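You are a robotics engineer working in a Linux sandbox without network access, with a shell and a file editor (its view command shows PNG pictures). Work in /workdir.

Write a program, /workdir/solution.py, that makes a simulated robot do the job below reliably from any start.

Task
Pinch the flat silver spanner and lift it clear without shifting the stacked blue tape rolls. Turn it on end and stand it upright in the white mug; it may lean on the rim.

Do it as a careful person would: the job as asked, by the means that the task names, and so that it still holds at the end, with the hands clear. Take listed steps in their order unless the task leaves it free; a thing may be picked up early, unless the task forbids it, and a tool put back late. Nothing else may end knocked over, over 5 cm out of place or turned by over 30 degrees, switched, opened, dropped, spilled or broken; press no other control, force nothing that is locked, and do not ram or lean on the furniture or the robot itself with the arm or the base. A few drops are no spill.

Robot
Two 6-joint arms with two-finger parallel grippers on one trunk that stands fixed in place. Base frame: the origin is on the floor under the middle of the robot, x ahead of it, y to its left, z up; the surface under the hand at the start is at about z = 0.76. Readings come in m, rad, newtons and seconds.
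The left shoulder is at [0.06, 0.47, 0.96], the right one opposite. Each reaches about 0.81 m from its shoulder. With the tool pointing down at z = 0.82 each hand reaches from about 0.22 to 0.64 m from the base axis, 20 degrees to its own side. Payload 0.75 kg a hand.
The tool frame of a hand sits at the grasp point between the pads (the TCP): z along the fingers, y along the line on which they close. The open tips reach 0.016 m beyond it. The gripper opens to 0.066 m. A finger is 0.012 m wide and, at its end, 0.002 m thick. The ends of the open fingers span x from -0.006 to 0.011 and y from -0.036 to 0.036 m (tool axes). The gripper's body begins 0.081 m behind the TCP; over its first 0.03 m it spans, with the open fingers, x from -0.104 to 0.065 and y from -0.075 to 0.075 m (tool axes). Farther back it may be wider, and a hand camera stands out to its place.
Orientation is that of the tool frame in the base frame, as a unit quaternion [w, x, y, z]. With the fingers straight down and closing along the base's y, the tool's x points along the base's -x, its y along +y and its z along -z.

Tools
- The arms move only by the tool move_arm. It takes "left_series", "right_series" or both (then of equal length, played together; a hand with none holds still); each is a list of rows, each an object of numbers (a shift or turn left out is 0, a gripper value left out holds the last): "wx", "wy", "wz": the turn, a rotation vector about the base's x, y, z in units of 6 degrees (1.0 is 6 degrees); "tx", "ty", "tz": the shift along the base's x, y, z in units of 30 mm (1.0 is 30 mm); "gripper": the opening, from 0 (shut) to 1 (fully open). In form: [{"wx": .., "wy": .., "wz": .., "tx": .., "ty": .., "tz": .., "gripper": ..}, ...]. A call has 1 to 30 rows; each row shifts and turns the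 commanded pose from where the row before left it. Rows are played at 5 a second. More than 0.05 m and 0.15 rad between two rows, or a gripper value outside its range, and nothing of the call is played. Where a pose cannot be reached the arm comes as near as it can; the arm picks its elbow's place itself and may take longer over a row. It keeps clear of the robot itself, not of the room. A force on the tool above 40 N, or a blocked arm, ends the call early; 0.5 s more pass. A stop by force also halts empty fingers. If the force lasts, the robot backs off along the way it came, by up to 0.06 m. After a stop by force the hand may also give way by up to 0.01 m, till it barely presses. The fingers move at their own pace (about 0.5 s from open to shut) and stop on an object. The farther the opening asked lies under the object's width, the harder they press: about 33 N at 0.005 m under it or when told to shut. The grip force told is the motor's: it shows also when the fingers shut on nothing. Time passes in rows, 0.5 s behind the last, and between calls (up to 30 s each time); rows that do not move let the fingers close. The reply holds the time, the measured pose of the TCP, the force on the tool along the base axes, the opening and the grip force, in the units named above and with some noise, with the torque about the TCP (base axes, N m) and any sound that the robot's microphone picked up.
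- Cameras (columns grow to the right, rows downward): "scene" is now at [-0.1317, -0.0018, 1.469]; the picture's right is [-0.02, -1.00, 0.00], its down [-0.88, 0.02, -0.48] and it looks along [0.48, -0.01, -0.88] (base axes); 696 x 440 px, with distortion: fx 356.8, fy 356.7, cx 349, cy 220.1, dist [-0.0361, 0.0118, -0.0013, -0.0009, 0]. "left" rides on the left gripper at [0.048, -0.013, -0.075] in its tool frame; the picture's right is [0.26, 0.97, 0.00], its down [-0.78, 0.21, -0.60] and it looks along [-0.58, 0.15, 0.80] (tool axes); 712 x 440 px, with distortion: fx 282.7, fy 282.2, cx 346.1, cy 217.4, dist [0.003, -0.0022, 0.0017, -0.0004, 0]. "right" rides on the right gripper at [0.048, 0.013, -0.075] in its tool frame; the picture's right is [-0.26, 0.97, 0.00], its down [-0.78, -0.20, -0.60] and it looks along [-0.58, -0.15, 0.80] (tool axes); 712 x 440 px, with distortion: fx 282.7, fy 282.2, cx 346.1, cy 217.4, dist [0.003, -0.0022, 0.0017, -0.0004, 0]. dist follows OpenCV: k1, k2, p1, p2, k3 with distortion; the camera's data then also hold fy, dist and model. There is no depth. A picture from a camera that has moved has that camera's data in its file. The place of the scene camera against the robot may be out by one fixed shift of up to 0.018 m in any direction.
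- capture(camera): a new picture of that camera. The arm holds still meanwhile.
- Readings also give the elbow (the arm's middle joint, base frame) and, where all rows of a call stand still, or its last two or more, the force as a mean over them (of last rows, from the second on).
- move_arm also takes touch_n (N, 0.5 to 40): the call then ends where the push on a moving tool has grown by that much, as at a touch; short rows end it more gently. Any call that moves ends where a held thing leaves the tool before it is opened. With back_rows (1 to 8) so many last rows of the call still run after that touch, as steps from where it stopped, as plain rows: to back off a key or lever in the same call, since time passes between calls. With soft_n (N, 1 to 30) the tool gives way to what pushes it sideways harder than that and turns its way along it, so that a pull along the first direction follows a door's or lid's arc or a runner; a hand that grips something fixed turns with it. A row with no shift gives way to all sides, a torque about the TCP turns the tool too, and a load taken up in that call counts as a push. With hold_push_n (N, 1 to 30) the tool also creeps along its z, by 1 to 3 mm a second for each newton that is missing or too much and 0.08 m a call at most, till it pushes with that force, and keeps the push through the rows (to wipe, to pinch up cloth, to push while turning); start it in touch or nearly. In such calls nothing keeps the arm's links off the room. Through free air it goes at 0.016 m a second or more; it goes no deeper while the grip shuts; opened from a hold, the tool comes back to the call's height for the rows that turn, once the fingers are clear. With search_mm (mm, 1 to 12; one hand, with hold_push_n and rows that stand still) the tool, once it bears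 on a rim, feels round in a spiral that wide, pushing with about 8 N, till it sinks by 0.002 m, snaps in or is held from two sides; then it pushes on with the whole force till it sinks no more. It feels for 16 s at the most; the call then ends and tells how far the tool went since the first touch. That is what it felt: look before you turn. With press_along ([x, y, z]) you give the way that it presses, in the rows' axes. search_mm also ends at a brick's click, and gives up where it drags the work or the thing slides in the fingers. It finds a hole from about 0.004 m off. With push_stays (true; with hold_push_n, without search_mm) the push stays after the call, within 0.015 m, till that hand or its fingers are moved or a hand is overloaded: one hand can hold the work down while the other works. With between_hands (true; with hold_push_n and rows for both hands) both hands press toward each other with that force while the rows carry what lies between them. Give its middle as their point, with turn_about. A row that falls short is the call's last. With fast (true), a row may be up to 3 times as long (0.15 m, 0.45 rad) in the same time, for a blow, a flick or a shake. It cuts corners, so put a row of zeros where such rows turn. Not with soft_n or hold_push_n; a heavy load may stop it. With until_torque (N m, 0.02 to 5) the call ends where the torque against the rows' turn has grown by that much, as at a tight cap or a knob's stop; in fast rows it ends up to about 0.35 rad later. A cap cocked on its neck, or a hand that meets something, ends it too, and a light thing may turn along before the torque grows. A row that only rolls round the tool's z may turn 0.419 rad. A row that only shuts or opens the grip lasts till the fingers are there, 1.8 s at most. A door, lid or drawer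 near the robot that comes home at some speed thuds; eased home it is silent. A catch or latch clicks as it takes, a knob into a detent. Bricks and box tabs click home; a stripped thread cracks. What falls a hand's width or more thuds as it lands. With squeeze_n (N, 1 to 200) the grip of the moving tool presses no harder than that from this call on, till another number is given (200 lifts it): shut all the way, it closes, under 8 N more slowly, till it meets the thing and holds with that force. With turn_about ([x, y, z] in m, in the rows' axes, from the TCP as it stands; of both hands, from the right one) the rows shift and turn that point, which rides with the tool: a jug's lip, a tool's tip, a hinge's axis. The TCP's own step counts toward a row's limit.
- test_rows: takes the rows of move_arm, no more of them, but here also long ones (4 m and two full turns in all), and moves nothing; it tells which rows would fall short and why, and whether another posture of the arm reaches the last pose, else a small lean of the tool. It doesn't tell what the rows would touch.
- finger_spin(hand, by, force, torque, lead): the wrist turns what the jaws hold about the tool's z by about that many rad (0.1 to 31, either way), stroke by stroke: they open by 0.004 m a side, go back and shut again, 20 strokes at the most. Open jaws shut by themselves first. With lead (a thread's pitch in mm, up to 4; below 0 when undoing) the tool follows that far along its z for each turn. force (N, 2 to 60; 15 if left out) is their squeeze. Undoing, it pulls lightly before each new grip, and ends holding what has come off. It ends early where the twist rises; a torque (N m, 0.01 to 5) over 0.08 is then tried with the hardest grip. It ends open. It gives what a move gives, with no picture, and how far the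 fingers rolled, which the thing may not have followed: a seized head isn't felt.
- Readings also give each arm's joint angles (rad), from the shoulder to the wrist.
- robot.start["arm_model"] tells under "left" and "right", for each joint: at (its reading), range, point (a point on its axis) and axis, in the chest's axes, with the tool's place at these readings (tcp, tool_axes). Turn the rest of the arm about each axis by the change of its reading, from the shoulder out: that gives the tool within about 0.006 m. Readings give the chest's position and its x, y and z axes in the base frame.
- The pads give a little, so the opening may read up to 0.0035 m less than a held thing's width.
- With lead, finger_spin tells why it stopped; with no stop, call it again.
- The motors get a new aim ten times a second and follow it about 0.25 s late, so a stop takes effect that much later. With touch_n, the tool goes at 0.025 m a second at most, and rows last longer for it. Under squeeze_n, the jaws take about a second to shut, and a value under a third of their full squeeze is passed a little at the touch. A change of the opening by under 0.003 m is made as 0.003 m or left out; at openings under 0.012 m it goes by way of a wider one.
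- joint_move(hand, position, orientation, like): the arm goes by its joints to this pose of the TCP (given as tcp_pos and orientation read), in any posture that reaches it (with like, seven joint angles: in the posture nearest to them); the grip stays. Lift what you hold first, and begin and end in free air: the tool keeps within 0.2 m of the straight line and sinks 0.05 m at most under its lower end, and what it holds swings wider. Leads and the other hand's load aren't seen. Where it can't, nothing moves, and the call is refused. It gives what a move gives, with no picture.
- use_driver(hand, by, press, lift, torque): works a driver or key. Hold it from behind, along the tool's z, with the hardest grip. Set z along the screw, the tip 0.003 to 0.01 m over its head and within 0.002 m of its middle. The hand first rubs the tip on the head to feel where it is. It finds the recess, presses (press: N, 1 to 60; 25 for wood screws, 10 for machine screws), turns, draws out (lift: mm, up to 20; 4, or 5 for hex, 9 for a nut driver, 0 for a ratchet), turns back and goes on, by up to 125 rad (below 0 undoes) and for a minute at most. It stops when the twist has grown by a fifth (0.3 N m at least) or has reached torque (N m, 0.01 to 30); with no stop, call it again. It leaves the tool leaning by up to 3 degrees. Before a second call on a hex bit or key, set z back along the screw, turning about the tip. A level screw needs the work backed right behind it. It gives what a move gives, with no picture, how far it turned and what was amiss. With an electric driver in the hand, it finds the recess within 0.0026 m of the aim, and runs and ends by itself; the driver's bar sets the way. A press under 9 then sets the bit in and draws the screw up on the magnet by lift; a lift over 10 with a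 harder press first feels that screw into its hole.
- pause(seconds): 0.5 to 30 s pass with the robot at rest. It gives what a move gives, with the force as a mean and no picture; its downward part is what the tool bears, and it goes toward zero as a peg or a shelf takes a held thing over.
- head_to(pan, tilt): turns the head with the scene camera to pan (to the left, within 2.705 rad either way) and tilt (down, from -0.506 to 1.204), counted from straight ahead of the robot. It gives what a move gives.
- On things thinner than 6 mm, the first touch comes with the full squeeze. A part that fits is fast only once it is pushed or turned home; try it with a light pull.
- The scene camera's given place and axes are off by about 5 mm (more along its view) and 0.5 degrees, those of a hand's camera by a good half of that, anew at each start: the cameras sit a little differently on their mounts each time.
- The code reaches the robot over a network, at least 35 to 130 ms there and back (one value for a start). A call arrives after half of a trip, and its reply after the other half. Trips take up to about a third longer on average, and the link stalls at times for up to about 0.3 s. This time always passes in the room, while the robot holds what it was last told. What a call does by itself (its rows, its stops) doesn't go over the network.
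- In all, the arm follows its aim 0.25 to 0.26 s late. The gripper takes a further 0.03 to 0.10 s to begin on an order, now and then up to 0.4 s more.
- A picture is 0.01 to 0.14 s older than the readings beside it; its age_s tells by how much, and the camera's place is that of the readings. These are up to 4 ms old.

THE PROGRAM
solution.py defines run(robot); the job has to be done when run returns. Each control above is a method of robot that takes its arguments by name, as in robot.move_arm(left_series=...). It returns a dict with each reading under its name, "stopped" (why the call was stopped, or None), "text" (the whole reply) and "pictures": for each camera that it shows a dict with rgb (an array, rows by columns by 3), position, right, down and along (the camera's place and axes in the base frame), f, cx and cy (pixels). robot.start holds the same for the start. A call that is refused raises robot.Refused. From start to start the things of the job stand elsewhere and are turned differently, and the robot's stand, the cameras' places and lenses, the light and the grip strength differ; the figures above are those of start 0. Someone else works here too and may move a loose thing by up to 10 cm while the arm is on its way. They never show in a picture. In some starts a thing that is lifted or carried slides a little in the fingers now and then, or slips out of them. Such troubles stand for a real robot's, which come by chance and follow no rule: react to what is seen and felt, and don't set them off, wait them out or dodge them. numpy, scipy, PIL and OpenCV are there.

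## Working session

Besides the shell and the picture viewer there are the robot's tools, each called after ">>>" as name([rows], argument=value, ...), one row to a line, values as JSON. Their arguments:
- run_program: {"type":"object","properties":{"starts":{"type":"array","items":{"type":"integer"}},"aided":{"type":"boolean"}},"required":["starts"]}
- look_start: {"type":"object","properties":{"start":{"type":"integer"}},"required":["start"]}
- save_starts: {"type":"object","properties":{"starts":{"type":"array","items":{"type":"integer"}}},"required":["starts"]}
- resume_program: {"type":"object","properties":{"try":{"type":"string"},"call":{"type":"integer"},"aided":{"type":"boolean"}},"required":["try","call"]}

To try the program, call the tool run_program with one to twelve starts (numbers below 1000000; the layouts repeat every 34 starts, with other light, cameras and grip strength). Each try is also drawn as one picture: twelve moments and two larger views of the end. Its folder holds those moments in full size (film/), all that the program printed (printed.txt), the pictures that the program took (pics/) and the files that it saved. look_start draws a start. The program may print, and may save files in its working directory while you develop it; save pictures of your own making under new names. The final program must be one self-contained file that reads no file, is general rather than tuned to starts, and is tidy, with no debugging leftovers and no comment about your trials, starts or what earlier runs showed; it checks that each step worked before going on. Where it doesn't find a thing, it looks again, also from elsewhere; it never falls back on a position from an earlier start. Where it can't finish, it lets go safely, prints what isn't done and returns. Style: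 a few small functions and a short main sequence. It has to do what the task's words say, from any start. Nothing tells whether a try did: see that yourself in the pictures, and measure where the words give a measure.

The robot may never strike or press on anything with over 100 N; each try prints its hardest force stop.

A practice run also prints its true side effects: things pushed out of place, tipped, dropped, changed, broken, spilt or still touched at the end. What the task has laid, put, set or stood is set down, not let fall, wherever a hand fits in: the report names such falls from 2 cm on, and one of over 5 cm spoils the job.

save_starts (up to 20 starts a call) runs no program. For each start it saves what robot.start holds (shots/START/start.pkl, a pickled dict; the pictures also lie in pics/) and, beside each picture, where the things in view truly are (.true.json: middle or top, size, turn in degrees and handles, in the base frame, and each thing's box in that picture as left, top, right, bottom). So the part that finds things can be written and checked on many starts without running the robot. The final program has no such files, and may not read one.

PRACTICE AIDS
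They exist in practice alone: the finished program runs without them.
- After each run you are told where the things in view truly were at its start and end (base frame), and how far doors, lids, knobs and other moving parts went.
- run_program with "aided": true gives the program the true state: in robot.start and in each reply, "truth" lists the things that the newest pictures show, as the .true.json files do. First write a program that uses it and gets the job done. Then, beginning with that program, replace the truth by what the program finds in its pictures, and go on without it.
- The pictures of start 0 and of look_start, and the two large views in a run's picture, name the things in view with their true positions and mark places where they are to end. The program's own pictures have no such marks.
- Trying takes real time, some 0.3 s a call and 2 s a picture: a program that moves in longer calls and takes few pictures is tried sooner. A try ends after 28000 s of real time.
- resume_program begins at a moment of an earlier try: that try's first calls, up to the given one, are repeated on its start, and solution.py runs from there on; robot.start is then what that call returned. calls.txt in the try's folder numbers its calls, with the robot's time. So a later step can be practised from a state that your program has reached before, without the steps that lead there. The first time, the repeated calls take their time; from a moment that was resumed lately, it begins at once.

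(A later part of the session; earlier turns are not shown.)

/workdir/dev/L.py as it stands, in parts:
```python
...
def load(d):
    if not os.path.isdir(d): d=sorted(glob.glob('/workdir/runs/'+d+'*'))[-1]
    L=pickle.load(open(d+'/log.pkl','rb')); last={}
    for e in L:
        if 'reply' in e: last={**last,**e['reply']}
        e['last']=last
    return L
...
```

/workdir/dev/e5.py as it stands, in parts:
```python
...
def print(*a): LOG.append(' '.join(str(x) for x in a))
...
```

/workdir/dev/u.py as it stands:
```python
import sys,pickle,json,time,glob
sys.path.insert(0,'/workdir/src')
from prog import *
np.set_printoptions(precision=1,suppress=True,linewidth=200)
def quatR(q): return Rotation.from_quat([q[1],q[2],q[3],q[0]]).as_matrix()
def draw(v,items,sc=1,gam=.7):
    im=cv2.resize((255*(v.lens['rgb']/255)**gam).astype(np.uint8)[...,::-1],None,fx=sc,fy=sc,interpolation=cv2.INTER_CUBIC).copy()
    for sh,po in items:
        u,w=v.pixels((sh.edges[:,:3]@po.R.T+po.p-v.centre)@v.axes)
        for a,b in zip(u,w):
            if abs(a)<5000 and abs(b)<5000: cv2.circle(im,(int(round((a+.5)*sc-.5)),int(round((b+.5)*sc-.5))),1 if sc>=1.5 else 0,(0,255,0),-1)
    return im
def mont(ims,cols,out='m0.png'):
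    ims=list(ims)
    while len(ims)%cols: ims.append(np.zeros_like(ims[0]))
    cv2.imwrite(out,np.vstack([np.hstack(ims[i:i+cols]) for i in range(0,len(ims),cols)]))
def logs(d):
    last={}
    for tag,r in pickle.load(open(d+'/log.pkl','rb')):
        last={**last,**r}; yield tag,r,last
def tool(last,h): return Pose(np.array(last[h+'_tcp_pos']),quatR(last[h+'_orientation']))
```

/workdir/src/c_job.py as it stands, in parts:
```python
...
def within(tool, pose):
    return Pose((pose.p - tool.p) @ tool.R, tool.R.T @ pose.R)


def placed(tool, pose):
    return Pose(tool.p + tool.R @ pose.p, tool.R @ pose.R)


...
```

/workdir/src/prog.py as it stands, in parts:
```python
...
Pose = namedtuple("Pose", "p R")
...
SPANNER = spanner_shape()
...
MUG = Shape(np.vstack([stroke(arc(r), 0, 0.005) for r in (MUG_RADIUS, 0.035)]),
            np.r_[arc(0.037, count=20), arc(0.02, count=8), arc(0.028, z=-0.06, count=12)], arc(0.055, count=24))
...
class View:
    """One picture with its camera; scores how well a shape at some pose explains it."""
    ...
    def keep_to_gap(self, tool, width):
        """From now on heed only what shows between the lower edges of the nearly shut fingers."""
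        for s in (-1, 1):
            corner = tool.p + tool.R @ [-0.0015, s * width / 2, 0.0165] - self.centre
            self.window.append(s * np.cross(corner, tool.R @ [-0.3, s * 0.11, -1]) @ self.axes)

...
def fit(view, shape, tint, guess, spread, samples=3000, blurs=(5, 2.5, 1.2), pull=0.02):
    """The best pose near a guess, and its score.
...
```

```bash
cd /workdir && ls && cat src/a_vision.py
```

```text
camerr.py
dev
m0.png
m1.png
pics
runs
shots
solution.py
src
start0
tab.py
"""Pinch the spanner off the tape rolls, turn it on end and stand it in the mug."""
from collections import namedtuple
from itertools import product

import cv2
import numpy as np
from scipy.spatial.transform import Rotation

# Sizes in metres.
TABLE = 0.76
TAPE_TOP, TAPE_RADIUS = TABLE + 0.05, 0.056
MUG_RIM, MUG_DEPTH, MUG_RADIUS = TABLE + 0.095, 0.088, 0.039
HALF_LENGTH = 0.092
BENCH = np.array([[0.20, -0.50], [0.72, 0.50]])

X, Y, UP = np.eye(3)
DEG = np.pi / 180
Pose = namedtuple("Pose", "p R")


class Setback(Exception):
    """A step did not work."""


def unit(v):
    return v / np.linalg.norm(v, axis=-1, keepdims=True)


def turn(rotvec):
    return Rotation.from_rotvec(rotvec).as_matrix()


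def turn_between(a, b):
    return Rotation.from_matrix(b @ a.T).as_rotvec()


def frame(z, x):
    """Axes with the given z, and x as near to the given x as it can be."""
    z = unit(z)
    x = unit(x - z * (x @ z))
    return np.column_stack([x, np.cross(z, x), z])


# ---------------------------------------------------------------- shapes

# edges: rows of (point, tangent, half thickness); inside and outside: points on and beside the thing.
Shape = namedtuple("Shape", "edges inside outside")


def stroke(corners, half=0.0, spacing=0.003):
    """Edge points along a line that runs anticlockwise round the material."""
    corners = np.array(corners, float)
    run = np.r_[0, np.cumsum(np.linalg.norm(np.diff(corners, axis=0), axis=1))]
    at = np.linspace(0, run[-1], max(3, round(run[-1] / spacing)) + 1)
    line = np.column_stack([np.interp(at, run, c) for c in corners.T])
    return np.c_[(line[1:] + line[:-1]) / 2, unit(np.diff(line, axis=0)), np.full(len(at) - 1, half)]


def arc(radius, x=0.0, z=0.0, start=0, end=360, count=60):
    a = np.linspace(start, end, count) * DEG
    return np.c_[x + radius * np.cos(a), radius * np.sin(a), np.full(count, z)]


def spanner_shape():
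    """Flat in the xy plane, with the open jaw toward +x and the ring toward -x."""
    side = np.array([[-69, 7.4, 0], [-60, 6.6, 0], [-40, 6.3, 0], [0, 6.5, 0], [25, 6.8, 0],
                     [42, 7.3, 0], [53, 8.2, 0], [63, 9.8, 0]]) / 1000
    edges = [stroke(side * [1, -1, 1], 0.001), stroke(side[::-1], 0.001),
             stroke(arc(0.0158, 0.0775, 0, 42, 142), 0.003, 0.002), stroke(arc(0.0158, 0.0775, 0, 218, 318), 0.003, 0.002),
             stroke([[0.072, -0.004, 0], [0.072, 0.004, 0]][::-1], 0.003, 0.002),
             stroke(arc(0.0112, -0.0805, 0, 40, 320), 0.004, 0.002), stroke(arc(0.0075, -0.0805)[::-1], 0.004, 0.003)]
    xs = np.linspace(-0.068, 0.068, 18)
    inside = [(x, 0, 0) for x in xs] + [(0.08, 0.012, 0), (0.08, -0.012, 0)]
    outside = [(x, y, 0) for x in xs[:-2] for y in (-0.014, 0.014)] + [(0.085, 0, 0), (-0.0805, 0, 0), (0.1, 0, 0), (-0.1, 0, 0)]
    return Shape(np.vstack(edges), inside, outside)


def finger_shape():
    """The ends of the open fingers in the tool frame."""
    edges, inside = [], []
    for s in (-1, 1):
        top, low = np.array([0.0085, s * 0.0327, 0.0165]), np.array([-0.0015, s * 0.0327, 0.0165])
        outer, inner = 0.02 * np.array([0.17, s * 0.495, -1]), 0.02 * np.array([-0.3, s * 0.11, -1])
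        edges += [stroke(line, 0, 0.001) for line in ([top, low], [top, top + outer], [low, low + inner])]
        inside += [(top + low + k * (outer + inner)) / 2 for k in (0.15, 0.3, 0.5, 0.8)]
    return Shape(np.vstack(edges), inside, [(0.003, s * 0.028, 0.0165) for s in (-1, 1)])


SPANNER = spanner_shape()
FINGERS = finger_shape()
TAPE = Shape(np.vstack([stroke(arc(r), 0, 0.006) for r in (TAPE_RADIUS, 0.041, 0.038)]),
             arc(0.0485, count=30), np.r_[arc(0.028, count=12), arc(0.08, count=12)])
MUG = Shape(np.vstack([stroke(arc(r), 0, 0.005) for r in (MUG_RADIUS, 0.035)]),
            np.r_[arc(0.037, count=20), arc(0.02, count=8), arc(0.028, z=-0.06, count=12)], arc(0.055, count=24))


# ---------------------------------------------------------------- vision

class View:
    """One picture with its camera; scores how well a shape at some pose explains it."""

    def __init__(self, picture):
        self.lens = picture
        self.centre = np.array(picture["position"], float)
        self.axes = frame(np.array(picture["along"]), np.array(picture["right"]))
        self.rgb = cv2.GaussianBlur(picture["rgb"].astype(np.float32), (0, 0), 0.7)
        self.edges, self.blurred = self.thin_edges(), {}
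        self.window = []  # normals of planes through the lens; only what lies before all of them counts
        high, low = self.rgb.max(-1), self.rgb.min(-1)
        level = np.median(high)
        grey = np.clip(1.5 - 4 * (high - low) / (high + 15), 0, 1)
        self.tints = {"grey": grey * np.clip(high / level * 5 - 1, 0, 1),
                      "white": grey * np.clip(low / level * 2 - 0.7, 0, 1),
                      "blue": np.clip(4 * (self.rgb[..., 2] - self.rgb[..., 0]) / (high + 15), 0, 1),
                      "dark": np.clip(2 - 2 * high / level, 0, 1)}

    def thin_edges(self):
        """Edge ridges, each pixel holding its strength times (cos, sin) of twice its direction."""
        root = np.sqrt(self.rgb + 8)
        gx, gy = cv2.Sobel(root, -1, 1, 0), cv2.Sobel(root, -1, 0, 1)
        a, b = (gx * gx - gy * gy).sum(-1), (2 * gx * gy).sum(-1)
        strength, angle = (a * a + b * b) ** 0.25, np.arctan2(b, a)
        rows, cols = np.indices(a.shape, np.float32)
        dx, dy = np.cos(angle / 2), np.sin(angle / 2)
        beside = [cv2.remap(strength, cols + s * dx, rows + s * dy, cv2.INTER_LINEAR) for s in (-1, 1)]
        noise = np.median(strength)
        weight = np.clip((strength - 1.5 * noise) / (strength + 3 * noise), 0, 1) * (strength >= np.maximum(*beside))
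        weight[:2], weight[-2:], weight[:, :2], weight[:, -2:] = 0, 0, 0, 0
        return np.dstack([weight * np.cos(angle), weight * np.sin(angle)])

    def pixels(self, points):
        """Pixel coordinates of points given in the camera's own axes."""
        c = self.lens
        depth = np.maximum(points[..., 2], 1e-3)
        x, y = points[..., 0] / depth, points[..., 1] / depth
        k1, k2, p1, p2, k3 = map(float, c["dist"])
        r = np.minimum(x * x + y * y, 3)
        gain = 1 + r * (k1 + r * (k2 + r * k3))
        return (np.float32(c["cx"] + c["f"] * (x * gain + 2 * p1 * x * y + p2 * (r + 2 * x * x))),
                np.float32(c["cy"] + c["fy"] * (y * gain + p1 * (r + 2 * y * y) + 2 * p2 * x * y)))

    def sample(self, image, points):
        """The image's values at points in the camera's axes, and which points are in the picture."""
        u, v = self.pixels(points)
        shown = (u > 2) & (u < image.shape[1] - 3) & (v > 2) & (v < image.shape[0] - 3)
        for normal in self.window:
            shown &= points @ normal > 0
        return cv2.remap(image, u, v, cv2.INTER_LINEAR), shown

    def keep_to_gap(self, tool, width):
        """From now on heed only what shows between the lower edges of the nearly shut fingers."""
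        for s in (-1, 1):
            corner = tool.p + tool.R @ [-0.0015, s * width / 2, 0.0165] - self.centre
            self.window.append(s * np.cross(corner, tool.R @ [-0.3, s * 0.11, -1]) @ self.axes)

    def score(self, shape, tint, p, R, blur):
        """Edge match plus colour match for a batch of poses."""
        if blur not in self.blurred:
            self.blurred[blur] = cv2.GaussianBlur(self.edges, (0, 0), blur) * blur * 2.5
        origin = ((p - self.centre) @ self.axes)[:, None].astype(np.float32)
        basis = (R.transpose(0, 2, 1) @ self.axes).astype(np.float32)
        point, tangent, half = np.split(shape.edges.astype(np.float32), [3, 6], axis=1)
        point, tangent, normal = origin + point @ basis, tangent @ basis, basis[:, 2:]
        if half.any():
            hidden_wall = np.sign((np.cross(tangent, normal) * point).sum(-1, keepdims=True))
            point = point - hidden_wall * np.sign((normal * origin).sum(-1, keepdims=True)) * half * normal
        dx, dy = (tangent[..., i] * point[..., 2] - point[..., i] * tangent[..., 2] for i in (0, 1))
        seen, shown = self.sample(self.blurred[blur], point)
        match = (seen[..., 0] * (dy * dy - dx * dx) - seen[..., 1] * 2 * dx * dy) / (dx * dx + dy * dy + 1e-12)
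        total = (np.clip(match, -0.3, 0.9) * shown).sum(1) / np.maximum(shown.sum(1), 0.5 * shown.shape[1])
        if tint:
            for sign, where in ((0.5, shape.inside), (-0.5, shape.outside)):
                seen, shown = self.sample(self.tints[tint], origin + np.float32(where) @ basis)
                total += sign * (seen * shown).sum(1) / np.maximum(shown.sum(1), 0.5 * shown.shape[1])
        return total


def fit(view, shape, tint, guess, spread, samples=3000, blurs=(5, 2.5, 1.2), pull=0.02):
    """The best pose near a guess, and its score.

    spread bounds the shift (m) and turn (rad) along the guess's own axes. The search is a
    random sampling, refined by differential evolution on ever sharper edges.
    """
    rng, spread = np.random.default_rng(0), np.array(spread, float)

    def poses(x):
        x = x * spread
        return guess.p + x[:, :3] @ guess.R.T, guess.R @ Rotation.from_euler("xyz", x[:, 3:]).as_matrix()

    def rate(x, blur):
        fits = [view.score(shape, tint, *poses(x[i:i + 2000]), blur) for i in range(0, len(x), 2000)]
        return np.concatenate(fits) - pull * (x * x).sum(1) - (abs(x).max(1) > 1)

    crowd = rng.uniform(-1, 1, (samples, 6)) * (spread > 0)
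    for blur in blurs:
        rates = rate(crowd, blur)
        keep = np.argsort(-rates)[:80]
        crowd, rates = crowd[keep], rates[keep]
        for _ in range(24):
            a, b = rng.integers(80, size=(2, 80))
            stride = 10 ** rng.uniform(-1.7, 0, (80, 1))
            trial = crowd + stride * (crowd[a] - crowd[b] + 0.02 * rng.normal(size=(80, 6)) * (spread > 0))
            trial[::3] += (crowd[rates.argmax()] - crowd[::3])
            trial_rates = rate(trial, blur)
            better = trial_rates > rates
            crowd[better], rates[better] = trial[better], trial_rates[better]
    p, R = poses(crowd[[rates.argmax()]])
    return Pose(p[0], R[0]), view.score(shape, tint, p, R, blurs[-1])[0]
```

```bash
cd /workdir && cat src/b_arm.py src/c_job.py
```

```text
# ---------------------------------------------------------------- arms

OPEN = 0.066
WRIST_BEHIND, WRIST_REACH = 0.2, 0.6
JOINTS = [0, 1, 3, 4, 5, 6]


class Rig:
    """The robot's controls and its latest readings."""

    def __init__(self, robot):
        self.robot, self.readings = robot, dict(robot.start)
        self.arms = [Arm(self, "left", 1), Arm(self, "right", -1)]

    def do(self, control, **arguments):
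        try:
            reply = getattr(self.robot, control)(**arguments)
        except self.robot.Refused as refusal:
            raise Setback(f"{control} was refused: {refusal}") from None
        self.readings.update(reply)
        return reply

    def picture(self, camera):
        return self.do("capture", camera=camera)["pictures"][camera]


class Arm:
    def __init__(self, rig, name, side):
        self.rig, self.name, self.side = rig, name, side
        model = {key: np.array(value) for key, value in rig.readings["arm_model"][name].items()}
        chest = np.array(rig.readings["chest position"])
        self.axes, self.points, self.zero = model["axis"][JOINTS], model["point"][JOINTS] + chest, model["at"][JOINTS]
        self.tool = Pose(model["tcp"] + chest, frame(model["tool_axes"][2], model["tool_axes"][0]))
        self.limits, self.shoulder = model["range"][JOINTS].T, self.points[1]
        self.home = Pose(np.array([0.26, side * 0.40, TABLE + 0.30]), frame(-UP, -X))
        self.camera_shift, self.camera_trust = np.zeros(3), 0.7

    @property
    def pose(self):
        w, *xyz = self.rig.readings[f"{self.name}_orientation"]
        return Pose(np.array(self.rig.readings[f"{self.name}_tcp_pos"]), Rotation.from_quat([*xyz, w]).as_matrix())

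    @property
    def joints(self):
        return np.array(self.rig.readings[f"{self.name}_joint angles"])[JOINTS]

    @property
    def width(self):
        return self.rig.readings[f"{self.name}_grip_width"]

    def forward(self, joints):
        """The tool's pose and its Jacobian."""
        R, t, axes, points = np.eye(3), np.zeros(3), [], []
        for axis, point, step in zip(self.axes, self.points, turn(self.axes * (joints - self.zero)[:, None])):
            axes.append(R @ axis)
            points.append(R @ point + t)
            t, R = t + R @ (point - step @ point), R @ step
        p = R @ self.tool.p + t
        return Pose(p, R @ self.tool.R), np.c_[np.cross(axes, p - np.array(points)), axes].T

    def solve(self, goal):
        """Joint angles for a pose, clear of the joints' stops and of a straight wrist; else None."""
        if np.linalg.norm(goal.p - WRIST_BEHIND * goal.R[:, 2] - self.shoulder) > WRIST_REACH:
            return None
        joints = self.zero.copy()
        for _ in range(60):
            now, jacobian = self.forward(joints)
            error = np.r_[goal.p - now.p, turn_between(now.R, goal.R)]
            if abs(error).max() < 1e-4:
                break
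            step = np.linalg.solve(jacobian.T @ jacobian + 1e-5 * np.eye(6), jacobian.T @ error)
            joints += step / max(1, abs(step).max() / 0.4)
        if joints[4] < 0:
            joints[3:] = joints[3] + np.pi, -joints[4], joints[5] + np.pi
        joints = (joints + np.pi) % (2 * np.pi) - np.pi
        inside = (joints > self.limits[0] + 0.05).all() and (joints < self.limits[1] - 0.05).all()
        return joints if abs(error).max() < 1e-3 and inside and joints[4] > 0.3 else None

    def reaches(self, *poses):
        """Whether the arm can pass through these poses without a flip of the wrist."""
        postures = [self.solve(pose) for pose in poses]
        return all(q is not None and abs(q - postures[0]).max() < 1.2 for q in postures)

    def play(self, steps, opening=None):
        """Send (shift, turn) steps as rows."""
        rows = [dict(zip(("tx", "ty", "tz", "wx", "wy", "wz"), map(float, [*shift / 0.03, *spin / (6 * DEG)])))
                for shift, spin in steps]
        if opening is not None:
            rows[0]["gripper"] = opening / OPEN
        for first in range(0, len(rows), 30):
            stopped = self.rig.do("move_arm", **{f"{self.name}_series": rows[first:first + 30]})["stopped"]
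            if stopped:
                raise Setback(f"the {self.name} arm was stopped: {stopped}")

    def step(self, shift, spin=np.zeros(3), pace=0.02, opening=None):
        count = int(max(np.linalg.norm(shift) / pace, np.linalg.norm(spin) / 0.1)) + 1
        self.play([(shift / count, spin / count)] * count, opening)

    def move(self, goal, slack=0.003, pace=0.02, tries=5):
        """Go straight to a pose, aiming anew until the soft joints have got there."""
        for _ in range(tries):
            shift, spin = goal.p - self.pose.p, turn_between(self.pose.R, goal.R)
            if np.linalg.norm(shift) < slack and np.linalg.norm(spin) < 10 * slack:
                return
            self.step(shift, spin, pace)

    def travel(self, goal, opening=None):
        """Go far, well above the table, by turning all joints evenly."""
        start, end = self.joints, self.solve(goal)
        if end is None:
            raise Setback(f"the {self.name} arm cannot reach {goal.p.round(2)}")
        for count in range(1, 120):
            path = [self.forward(q)[0] for q in np.linspace(start, end, count + 1)]
            steps = [(b.p - a.p, turn_between(a.R, b.R)) for a, b in zip(path, path[1:])]
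            if all(np.linalg.norm(shift) < 0.03 and np.linalg.norm(spin) < 0.12 for shift, spin in steps):
                break
        self.play(steps, opening)
        self.move(goal, slack=0.008)

    def over(self, pose, height):
        """The pose raised by a height, and drawn in toward the shoulder as far as it needs to be reached."""
        inward = unit((self.shoulder - pose.p) * [1, 1, 0])
        choices = [Pose(pose.p + height * UP + by * inward, pose.R) for by in np.arange(0, 0.15, 0.01)]
        return next((choice for choice in choices if self.solve(choice) is not None), choices[0])

    def rise(self, height):
        """Lift the hand to at least this height above the table."""
        if self.pose.p[2] < TABLE + height - 0.02:
            self.step(self.over(self.pose, TABLE + height - self.pose.p[2]).p - self.pose.p)

    def feel_down(self, depth):
        """Sink by this much in small steps, or until something bears the hand."""
        goal, stuck = self.pose.p[2] - depth, 0
        for _ in range(round(depth / 0.003) + 8):
            before = self.pose.p[2]
            if before < goal + 0.0015 or stuck == 2:
                return
            self.step(-0.003 * UP)
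            pressing = self.rig.readings[f"{self.name}_wrist_force"][2] > 4
            stuck = stuck + 1 if pressing and before - self.pose.p[2] < 0.001 else 0

    def grip(self, opening):
        self.play([(np.zeros(3), np.zeros(3))] * 3, opening)

    def park(self):
        if np.linalg.norm(self.pose.p - self.home.p) > 0.03:
            self.rise(0.24)
            self.travel(self.home, OPEN)

    def look(self):
        """A view from the hand's camera, its place corrected by where the open fingertips show."""
        picture, tool = self.rig.picture(self.name), self.pose
        view = View(picture)
        if self.width > OPEN - 0.001:
            tips, match = fit(view, FINGERS, "dark", tool, [0.012, 0.012, 0.012, 0, 0, 0], pull=0.01)
            if match > self.camera_trust:
                self.camera_shift, self.camera_trust = (tool.p - tips.p) @ tool.R, match
        view.centre += tool.R @ self.camera_shift
        return view


# ---------------------------------------------------------------- planning

PINCH = np.array([0.003, 0.0, -0.003])  # where the shank lies between the pads, in the tool frame
BALANCE = 0.014  # the pinch lies this far from the spanner's middle, toward its heavier open jaw
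STRADDLE = 0.03  # the opening with which the fingers go down beside the shank
BODY = np.array([(-0.104, y, z) for y in np.linspace(-0.075, 0.075, 5) for z in (-0.081, -0.111, -0.15)])


def raised(pose, height):
    return Pose(pose.p + height * UP, pose.R)


def within(tool, pose):
    return Pose((pose.p - tool.p) @ tool.R, tool.R.T @ pose.R)


def placed(tool, pose):
    return Pose(tool.p + tool.R @ pose.p, tool.R @ pose.R)


def pinch_pose(spanner, tilt):
    """The tool's pose for pinching a lying spanner by its edges, the fingers tilted toward its ring."""
    along, normal = spanner.R[:, 0], spanner.R[:, 2]
    R = frame(-np.sin(tilt) * along - np.cos(tilt) * normal, along)
    return Pose(spanner.p + BALANCE * along - R @ PINCH, R)


def standing_pose(held, foot, heading, lean):
    """The tool's pose that puts the held spanner's ring at a point, its top leaning away along heading."""
    ahead, along = np.array([np.cos(heading), np.sin(heading), 0]), held.R[:, 0]
    R = frame(np.cos(lean) * UP + np.sin(lean) * ahead, np.cross(ahead, UP)) @ frame(along, Y).T
    return Pose(foot - R @ (held.p - HALF_LENGTH * along), R)


def way_in(arm, held, rim, tape):
    """The tool's poses with the ring over the mug and on its floor, or None if out of reach.

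    The spanner ends leaning toward the far rim, as steeply as the hand's height and reach allow.
    """
    least = max(11 * DEG, 16 * DEG + np.arcsin(held.R[2, 0]))
    outward = np.arctan2(*(rim - arm.shoulder)[1::-1])
    for short, lean, swing in product((0, 0.025), np.arange(least, 32 * DEG, 5 * DEG), (32, 42, 22, 14, 55, -22, -32)):
        heading, beyond = outward + arm.side * swing * DEG, max(0.031 - short - MUG_DEPTH * np.tan(lean), -0.025)
        foot = rim + np.array([beyond * np.cos(heading), beyond * np.sin(heading), -MUG_DEPTH])
        entry, floor = standing_pose(held, rim + 0.015 * UP, heading, lean), standing_pose(held, foot, heading, lean)
        body = floor.p + BODY @ floor.R.T
        near_tape = (np.linalg.norm((body - tape.p)[:, :2], axis=1) < TAPE_RADIUS + 0.03) & (body[:, 2] < TAPE_TOP + 0.025)
        if not near_tape.any() and arm.reaches(floor, entry, raised(entry, 0.025)):
            return entry, floor


def choose(arms, spanner, rim, tape):
    """An arm and a tilt that reach the spanner and the mug, if possible with some reach to spare."""
    for spare, tilt, arm in product((0.02, 0.0), np.array([5, 12, 20, 28, -3, 36]) * DEG, arms):
        tool, further = pinch_pose(spanner, tilt), spare * unit(rim - arm.shoulder)
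        held, tool = within(tool, spanner), Pose(tool.p + further, tool.R)
        if arm.reaches(tool, raised(tool, 0.05)) and way_in(arm, held, rim + further, tape):
            return arm, tilt, way_in(arm, held, rim, tape)
    raise Setback("the spanner is out of reach")


# ---------------------------------------------------------------- finding things

def search_bench(view, shape, tint, height):
    middle, half = BENCH.mean(0), (BENCH[1] - BENCH[0]) / 2
    return fit(view, shape, tint, Pose(np.r_[middle, height], np.eye(3)), [*half, 0, 0, 0, 0], 16000, (2.5, 1.2), 0)


def find_mug(view):
    mug, match = search_bench(view, MUG, "white", MUG_RIM)
    if match < 0.75:
        raise Setback("the mug is not in view")
    return mug.p


def find_spanner(view):
    tape, match = search_bench(view, TAPE, "blue", TAPE_TOP)
    spanner, match = fit(view, SPANNER, "grey", raised(tape, 0.002), [0.04, 0.04, 0, 0, 0, np.pi], 12000, (2, 1), 0)
    if match < 0.55:
        raise Setback("the spanner is not in view")
    return spanner, tape


def sight_mug(arm, rim, entry):
    """The rim's middle as this arm finds it in the posture in which it will set the spanner in."""
    arm.travel(raised(entry, 0.02), OPEN)
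    mug, match = fit(arm.look(), MUG, "white", Pose(rim, np.eye(3)), [0.05, 0.05, 0.025, 0.1, 0.1, 0], 6000, (8, 4, 2, 1.2))
    if match < 0.6:
        raise Setback("the mug is not under the hand")
    return mug


def sight_spanner(arm, spanner, tape, first):
    """The poses of the spanner and of the tape under it, from the hand's camera."""
    view, doubt = arm.look(), 0.05 if first else 0.015
    seen, match = fit(view, TAPE, "blue", tape, [doubt, doubt, doubt * 0.6, doubt * 3, doubt * 3, 0], 6000, (8, 4, 2, 1.2))
    spread = [0.025, 0.025, 0, 0, 0, 0.25] if first else [0.001, 0.005, 0, 0, 0, 0.06]
    spanner, match = fit(view, SPANNER, "grey", placed(seen, within(tape, spanner)), spread)
    if match < 0.55:
        raise Setback("the spanner is not under the hand")
    return spanner, seen


def check_held(arm, view, held):
    """The spanner's pose in the tool frame, as it shows between the fingers now."""
    if arm.width < 0.007:
        raise Setback("the spanner has slipped from the pinch")
    seen, match = fit(view, SPANNER, None, placed(arm.pose, held), [0.015, 0.002, 0.012, 0.08, 0.6, 0.1], 6000, pull=0.04)
    if match < 0.27:
        raise Setback("the spanner has swung round in the pinch")
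    return within(arm.pose, seen)


# ---------------------------------------------------------------- the steps

def pinch(arm, spanner, tape, tilt):
    """Straddle the shank, correcting by eye on the way down, shut and lift. Returns the held pose."""
    tool = pinch_pose(spanner, tilt)
    arm.travel(arm.over(Pose(tool.p + 0.1 * np.tan(tilt + 0.3) * spanner.R[:, 0], tool.R), 0.1), OPEN)
    spanner, tape = sight_spanner(arm, spanner, tape, True)
    arm.grip(STRADDLE)
    for height, slack in ((0.06, 0.01), (0.03, 0.003), (0.016, 0.003)):
        for _ in range(3):
            arm.move(raised(pinch_pose(spanner, tilt), height), slack * 0.7, pace=0.012, tries=3 if height > 0.02 else 1)
            spanner, tape = sight_spanner(arm, spanner, tape, False)
            miss = abs(within(arm.pose, raised(pinch_pose(spanner, tilt), height)).p * [1, 1, 0.6]).max()
            if miss < slack:
                break
        if miss > slack + 0.004:
            raise Setback("the fingers did not get round the spanner")
    arm.feel_down(arm.pose.p[2] - pinch_pose(spanner, tilt).p[2])
    spanner, tape = sight_spanner(arm, spanner, tape, False)
    lying = within(arm.pose, spanner)
    arm.grip(0.0)
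    arm.step(0.055 * UP, pace=0.012)
    flat = np.array([1, 0, 1])
    return Pose(lying.p * flat, frame(lying.R[:, 2] * flat, lying.R[:, 0] * flat))


def stand_in_mug(arm, held, mug, tape):
    """Turn the spanner on end, lower it to the mug's floor and let go."""
    held = check_held(arm, arm.look(), held)
    arm.rise(0.18)
    arm.travel(raised(way_in(arm, held, mug.p, tape)[0], 0.02))
    for _ in range(4):
        view = arm.look()
        held = check_held(arm, view, held)
        view.keep_to_gap(arm.pose, arm.width)
        mug, match = fit(view, MUG, "white", mug, [0.04, 0.04, 0, 0, 0, 0], 3000, (4, 2, 1.2))
        if match < 0.6:
            raise Setback("the mug is no longer under the spanner")
        entry, floor = way_in(arm, held, mug.p, tape)
        if np.linalg.norm((entry.p - arm.pose.p)[:2]) < 0.007 and np.linalg.norm(turn_between(entry.R, arm.pose.R)) < 0.07:
            break
        arm.move(raised(entry, 0.01), slack=0.004)
    arm.move(raised(floor, 0.06), pace=0.012, tries=2)
    check_held(arm, arm.look(), held)
    arm.move(raised(floor, 0.008), pace=0.012, tries=2)
    check_held(arm, arm.look(), held)
    arm.feel_down(0.025)
    arm.grip(0.017)
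    arm.grip(OPEN)
    arm.step(0.03 * UP)
    arm.step(-0.07 * floor.R[:, 2] + 0.04 * UP)
    arm.look()


def run(robot):
    rig = Rig(robot)
    rig.do("head_to", pan=0.0, tilt=0.9)
    for arm in rig.arms:
        arm.park()
    view = View(rig.picture("scene"))
    rim, (spanner, tape) = find_mug(view), find_spanner(view)
    arm, tilt, way = choose(rig.arms, spanner, rim, tape)
    mug = sight_mug(arm, rim, way[0])
    held = pinch(arm, spanner, tape, tilt)
    stand_in_mug(arm, held, mug, tape)
    arm.park()
    rig.picture("scene")
```

```bash
cd /workdir && cat dev/hook.py dev/build.sh dev/L.py dev/V.py; ls dev; ls tries 2>/dev/null | tail -20
```

```text
# ---- development logging
import pickle as _pk, sys as _sys, traceback as _tb
_LOG=[]; _fit=fit; _run=run; _do=Rig.do; _DEV={}
def _who():
    f=_sys._getframe(2); n=[]
    while f:
        if f.f_globals is globals() and not f.f_code.co_name.startswith(('_','<')): n.append(f.f_code.co_name)
        f=f.f_back
    return '/'.join(n[::-1][2:])
def fit(view,shape,tint,guess,*a,**k):
    r=_fit(view,shape,tint,guess,*a,**k)
    name=[n for n,s in globals().items() if s is shape][0]
    _LOG.append(dict(kind='fit',who=_who(),shape=name,pic=view.lens,centre=view.centre.copy(),guess=tuple(guess),pose=tuple(r[0]),q=float(r[1]))); return r
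def _do2(self,control,**a):
    if 'before' in _DEV: _DEV['before'](self,control,a,_who())
    r=_do(self,control,**a); _LOG.append(dict(kind=control,who=_who(),args=a,reply=r))
    if control=='capture' and a['camera']!='scene' and 'truth' in r and _DEV.get('truth',1):
        _LOG.append(dict(kind='capture',who='truth',args=dict(camera='scene'),reply=self.robot.capture(camera='scene')))
    return r
Rig.do=_do2
def run(robot):
    _LOG.append(dict(kind='start',who='',args={},reply=dict(robot.start)))
    try: _run(robot)
    except Exception as e: print('CRASH',str(e)[:120] if isinstance(e,Setback) else _tb.format_exc()[-400:])
    _pk.dump(_LOG,open('log.pkl','wb'))
cd /workdir; cat src/a_vision.py src/b_arm.py src/c_job.py > src/prog.py; cat src/prog.py "$@" > solution.py
"""log helpers + text summary:  python3 dev/L.py RUN [from] [to]"""
from u import *
import os
def load(d):
    if not os.path.isdir(d): d=sorted(glob.glob('/workdir/runs/'+d+'*'))[-1]
    L=pickle.load(open(d+'/log.pkl','rb')); last={}
    for e in L:
        if 'reply' in e: last={**last,**e['reply']}
        e['last']=last
    return L
def true(e,name):
    for t in e['reply'].get('truth',[]):
        if name in json.dumps(t)[:80]: return t
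def hand(e):
    a=e.get('args',{})
    return 'left' if 'left_series' in a else 'right' if 'right_series' in a else None
if __name__=='__main__':
    L=load(sys.argv[1]); a=int(sys.argv[2]) if len(sys.argv)>2 else 0; b=int(sys.argv[3]) if len(sys.argv)>3 else 9999
    h='left'
    for i,e in enumerate(L):
        h=hand(e) or h
        if not a<=i<=b: continue
        who='/'.join(e['who'].split('/')[-2:])
        if e['kind']=='move_arm':
            T=tool(e['last'],h); r=e['reply']
            print(i,'%.0fs'%r['time'],'/'.join(e['who'].split('/')[-3:-1]),h[0],len(e['args'][h+'_series']),(T.p*1000).round().astype(int),'w%.1f'%(r[h+'_grip_width']*1000),'F',np.round(r[h+'_wrist_force']).astype(int),(r['stopped'] or '')[:60])
        elif e['kind']=='fit':
            T=tool(e['last'],h); P=Pose(*e['pose']); w=within(T,P)
            print(i,'  fit',e['shape'],'q%.2f'%e['q'],(P.p*1000).round().astype(int),'tool',w.p*1000,'axis',(w.R[:,0]*100).round().astype(int) if e['shape']=='SPANNER' else '')
"""python3 V.py cols scale crop RUN:i,j,k RUN:...   draws fits / pictures; crop = x0,y0,x1,y1 or -"""
from L import *
import prog
cols=int(sys.argv[1]); sc=float(sys.argv[2]); crop=None if sys.argv[3]=='-' else [int(int(c)*sc) for c in sys.argv[3].split(',')]
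ims=[]
for a in sys.argv[4:]:
    d,idx=a.split(':'); L=load(d)
    for i in idx.split(','):
        raw=i.endswith('r'); e=L[int(i.rstrip('r'))]
        if e['kind']=='fit':
            v=View(e['pic']); v.centre=e['centre']; im=draw(v,[] if raw else [(getattr(prog,e['shape']),Pose(*e['pose']))],sc)
        else: im=draw(View(list(e['reply']['pictures'].values())[-1]),[],sc)
        im=im[:,:int(696*sc)]
        if crop: im=im[crop[1]:crop[3],crop[0]:crop[2]].copy()
        cv2.putText(im,'%s %s %s'%(d[-7:],i,'q%.2f'%e['q'] if 'q' in e else ''),(4,14),0,.5,(0,255,255),1); ims.append(im)
mont(ims,cols,'/workdir/m0.png')
L.py
V.py
build.sh
c_job_v1.py
e2.py
e3.py
e4.py
e5.py
e6.py
e7.py
e8.py
hook.py
inh.py
kin.py
lib0.py
mont.py
q1.py
q2.py
q3.py
q4.py
t1.py
t10.py
t11.py
t12.py
t2.py
t3.py
t4.py
t5.py
t6.py
t7.py
t8.py
t9.py
tagm.py
u.py
vis0.py
```

```bash
cd /workdir/dev && ls ../runs | tail -30 && cat u.py && OMP_NUM_THREADS=1 python3 L.py 019_start25 | tail -40
```

```text
012_start9
013_start5
013_start6
013_start9
014_start5
014_start9
015_start5
015_start6
015_start8
015_start9
016_start0
017_start10
017_start12
017_start13
017_start20
017_start21
017_start9
018_start12
019_start14
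019_start15
019_start16
019_start17
019_start18
019_start19
019_start22
019_start23
019_start24
019_start25
019_start29
019_start31
import sys,pickle,json,time,glob
sys.path.insert(0,'/workdir/src')
from prog import *
np.set_printoptions(precision=1,suppress=True,linewidth=200)
def quatR(q): return Rotation.from_quat([q[1],q[2],q[3],q[0]]).as_matrix()
def draw(v,items,sc=1,gam=.7):
    im=cv2.resize((255*(v.lens['rgb']/255)**gam).astype(np.uint8)[...,::-1],None,fx=sc,fy=sc,interpolation=cv2.INTER_CUBIC).copy()
    for sh,po in items:
        u,w=v.pixels((sh.edges[:,:3]@po.R.T+po.p-v.centre)@v.axes)
        for a,b in zip(u,w):
            if abs(a)<5000 and abs(b)<5000: cv2.circle(im,(int(round((a+.5)*sc-.5)),int(round((b+.5)*sc-.5))),1 if sc>=1.5 else 0,(0,255,0),-1)
    return im
def mont(ims,cols,out='m0.png'):
    ims=list(ims)
    while len(ims)%cols: ims.append(np.zeros_like(ims[0]))
    cv2.imwrite(out,np.vstack([np.hstack(ims[i:i+cols]) for i in range(0,len(ims),cols)]))
def logs(d):
    last={}
    for tag,r in pickle.load(open(d+'/log.pkl','rb')):
        last={**last,**r}; yield tag,r,last
def tool(last,h): return Pose(np.array(last[h+'_tcp_pos']),quatR(last[h+'_orientation']))
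8 13s sight_mug/travel l 30 [ 486  -64 1001] w66.1 F [-9 18  0] 
9 14s sight_mug/travel l 2 [ 462 -107  982] w66.1 F [-9 20  2] 
10 15s move/step l 1 [ 463 -113  989] w66.1 F [-9 19  2] 
13   fit FINGERS q0.94 [ 460 -108  996] tool [ 5.4 -3.4 -6.9] axis 
14   fit MUG q0.96 [ 448 -105  863] tool [-125.6    0.7   18.6] axis 
15 22s pinch/travel l 30 [475  33 917] w66.1 F [-8 10  0] 
16 26s pinch/travel l 15 [419  59 894] w66.1 F [ 5 -8 -6] 
17 27s move/step l 1 [422  61 909] w66.1 F [ 20 -24   1] 
20   fit FINGERS q0.92 [428  52 921] tool [  7.4  -6.4 -12. ] axis 
21   fit TAPE q1.01 [440 118 809] tool [-48.7 -19.3 104.7] axis 
22   fit SPANNER q0.98 [439 119 811] tool [-49.5 -19.1 102.7] axis [100   7  -5]
23 28s pinch/grip l 3 [422  62 910] w30.1 F [-2  2 -7] 
24 30s move/step l 6 [438 108 870] w30.1 F [ 17 -18  -1] 
27   fit TAPE q0.89 [435 118 808] tool [-4.1  6.3 63.1] axis 
28   fit SPANNER q1.07 [434 120 810] tool [-5.4  7.2 61.2] axis [100   4  -7]
29 32s move/step l 3 [437 110 850] w30.1 F [ 9 -8  2] 
30 33s move/step l 2 [433 110 842] w30.1 F [-14  15   1] 
31 34s move/step l 1 [433 108 837] w30.1 F [-14  15   2] 
34   fit TAPE q0.75 [433 117 808] tool [-5.1  1.7 30. ] axis 
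35   fit SPANNER q1.06 [432 119 810] tool [-6.7  2.7 28.1] axis [100   0  -9]
36 35s move/step l 2 [432 108 824] w30.1 F [-10  12   1] 
39   fit TAPE q0.71 [433 116 807] tool [-5.8  1.3 17.2] axis 
40   fit SPANNER q1.04 [432 118 809] tool [-7.8  2.3 15.3] axis [100   0  -9]
41 36s feel_down/step l 1 [432 108 822] w30.1 F [-2  4  5] 
42 37s feel_down/step l 1 [432 108 819] w30.1 F [1 0 6] 
43 38s feel_down/step l 1 [433 108 817] w30.1 F [ 2 -1  5] 
44 39s feel_down/step l 1 [432 108 813] w30.1 F [0 0 5] 
45 40s feel_down/step l 1 [433 107 811] w30.1 F [ 0 -1  5] 
46 40s feel_down/step l 1 [432 107 807] w30.1 F [0 1 5] 
49   fit TAPE q0.61 [432 116 807] tool [-8.6  1.   0.5] axis 
50   fit SPANNER q0.99 [431 118 809] tool [-10.8   2.1  -1.4] axis [100   0  -9]
51 42s pinch/grip l 3 [432 107 806] w10.4 F [ 4 -3  6] 
52 44s pinch/step l 5 [428 112 835] w10.4 F [ 0  0 -9] 
55   fit SPANNER q0.65 [429 121 841] tool [-9.7 -0.1 -4.9] axis [ 99   0 -12]
56 46s rise/step l 6 [432 107 940] w10.4 F [ 1  0 -8] 
57 53s stand_in_mug/travel l 30 [507 -17 985] w7.9 F [-14  24  -2] 
58 56s stand_in_mug/travel l 14 [ 474 -114 1014] w6.3 F [ 2 -6  2] 
59 57s move/step l 1 [ 468 -119  980] w6.3 F [  6 -18  -1] 
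60 58s move/step l 1 [ 473 -116  982] w6.3 F [ 12 -27  -5] 
61 58s move/step l 1 [ 473 -114  991] w6.3 F [ 2 -5 -9] 
```

```bash
cd /workdir/dev && OMP_NUM_THREADS=1 python3 - <<'E'
from L import *
L=load('019_start25')
for i,e in enumerate(L[52:],52): print(i,e['kind'],e['who'], [ (t) for t in e['reply'].get('truth',[]) if 'spanner' in json.dumps(t)[:80]] if e['kind']=='capture' else '')
E
OMP_NUM_THREADS=1 python3 V.py 2 1 - 019_start25:53,54,62,63
```

```text
52 move_arm pinch/step/play 
53 capture stand_in_mug/look/picture [{'name': '14 mm spanner', 'centre': [0.427, 0.124, 0.841], 'size': [0.184, 0.032, 0.01], 'yaw': -90.0, 'tilt': 2, 'foot_top_z': [0.833, 0.849], 'handles': [[0.426, 0.124, 0.841]]}]
54 capture truth [{'name': '14 mm spanner', 'centre': [0.427, 0.124, 0.841], 'size': [0.184, 0.032, 0.01], 'yaw': -90.0, 'tilt': 2, 'foot_top_z': [0.834, 0.849], 'handles': [[0.426, 0.124, 0.841]]}]
55 fit stand_in_mug/check_held 
56 move_arm stand_in_mug/rise/step/play 
57 move_arm stand_in_mug/travel/play 
58 move_arm stand_in_mug/travel/play 
59 move_arm stand_in_mug/travel/move/step/play 
60 move_arm stand_in_mug/travel/move/step/play 
61 move_arm stand_in_mug/travel/move/step/play 
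62 capture stand_in_mug/look/picture [{'name': '14 mm spanner', 'centre': [0.461, -0.09, 0.989], 'size': [0.184, 0.032, 0.01], 'yaw': -1.0, 'tilt': 75, 'foot_top_z': [0.898, 1.081], 'handles': [[0.461, -0.09, 0.99]]}]
63 capture truth [{'name': '14 mm spanner', 'centre': [0.461, -0.09, 0.99], 'size': [0.184, 0.032, 0.01], 'yaw': -1.0, 'tilt': 75, 'foot_top_z': [0.898, 1.081], 'handles': [[0.461, -0.09, 0.99]]}]
```

View /workdir/m0.png

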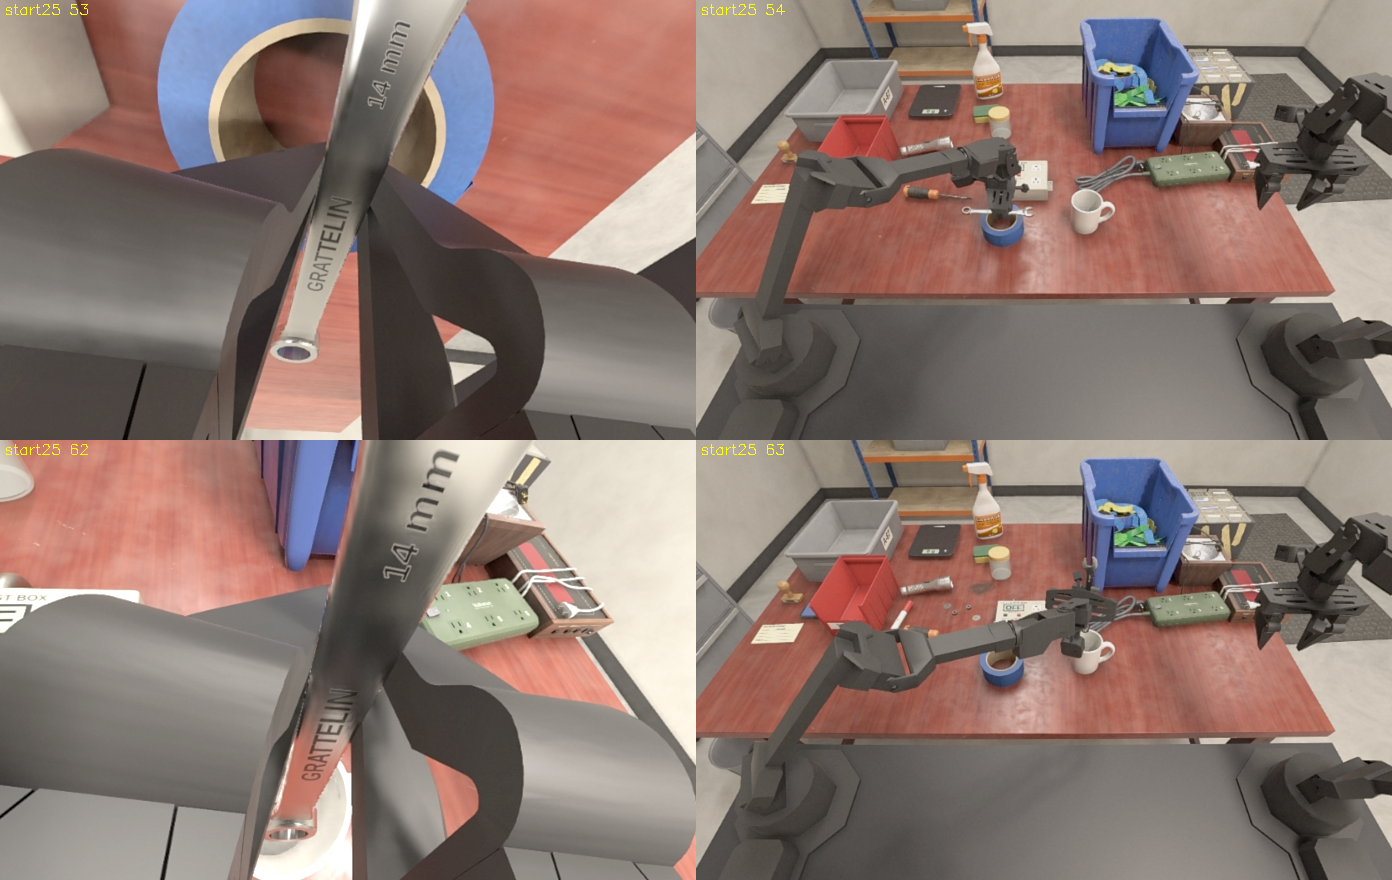

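```bash
cd /workdir/dev && OMP_NUM_THREADS=1 python3 - <<'E'
from L import *
L=load('019_start25')
e=L[55]; T0=tool(e['last'],'left'); held=within(T0,Pose(*e['pose'])); shift=(e['centre']-np.array(e['pic']['position']))@T0.R
e=L[62]; T=tool(e['last'],'left'); v=View(e['reply']['pictures']['left']); v.centre+=T.R@shift
ims=[]
for sp in ([0.015, 0.002, 0.012, 0.08, 0.6, 0.1],[0.02, 0.002, 0.022, 0.08, 0.6, 0.1]):
    s,q=fit(v,SPANNER,None,placed(T,held),sp,6000,pull=0.04); w=within(T,s); print(q,w.p*1000,w.R[:,0]*100, s.p*1000)
    ims.append(draw(v,[(SPANNER,s)],1))
v.keep_to_gap(T,0.0063)
m,q=fit(v,MUG,'white',Pose(*L[14]['pose']),[0.04, 0.04, 0, 0, 0, 0], 3000, (4, 2, 1.2)); print(q,m.p*1000,L[14]['pose'][0]*1000)
mont(ims,2,'/workdir/m0.png')
E
```

```text
0.32814903864784845 [ -8.4  -0.5 -16. ] [99.9 -0.8 -5. ] [ 456.8 -106.6  987.9]
0.4498727321624756 [-11.1  -0.8 -23.6] [ 98.8  -0.7 -15.2] [ 449.6 -103.   987.8]
0.5888260934696438 [ 450.2 -103.2  862.8] [ 448.4 -104.7  862.9]
```

```bash
cd /workdir/dev && OMP_NUM_THREADS=1 python3 - <<'E'
from L import *
ims=[]
for d in ['019_start14','019_start17','019_start23','019_start29']:
    L=load(d)
    c=[e for e in L if e['kind']=='capture' and e['who']!='truth']
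    ims.append(draw(View(c[-2]['reply']['pictures']['left' if 'left' in c[-2]['reply']['pictures'] else 'right']),[],0.5)[:,:348])
    s=draw(View(c[-1]['reply']['pictures']['scene']),[],1.5)
    ims.append(s[200:420,400:748])
mont(ims,4,'/workdir/m0.png')
print(load('019_start14')[0]['reply']['arm_model']['left']['range'])
E
ls ../runs/019_start14; cat ../runs/019_start14/calls.txt | tail -5
```

```text
[[-3.05433, 3.05433], [-1.81514, 1.22173], [0.0, 0.0], [0.03491, 3.10669], [-3.05433, 3.05433], [-1.8326, 2.19911], [-3.05433, 3.05433]]
calls.txt
film
film.png
log.pkl
pics
printed.txt
solution.py
70 82.6 s move_arm
71 89.2 s move_arm
72 90.5 s move_arm
73 91.5 s move_arm
74 91.6 s capture
```

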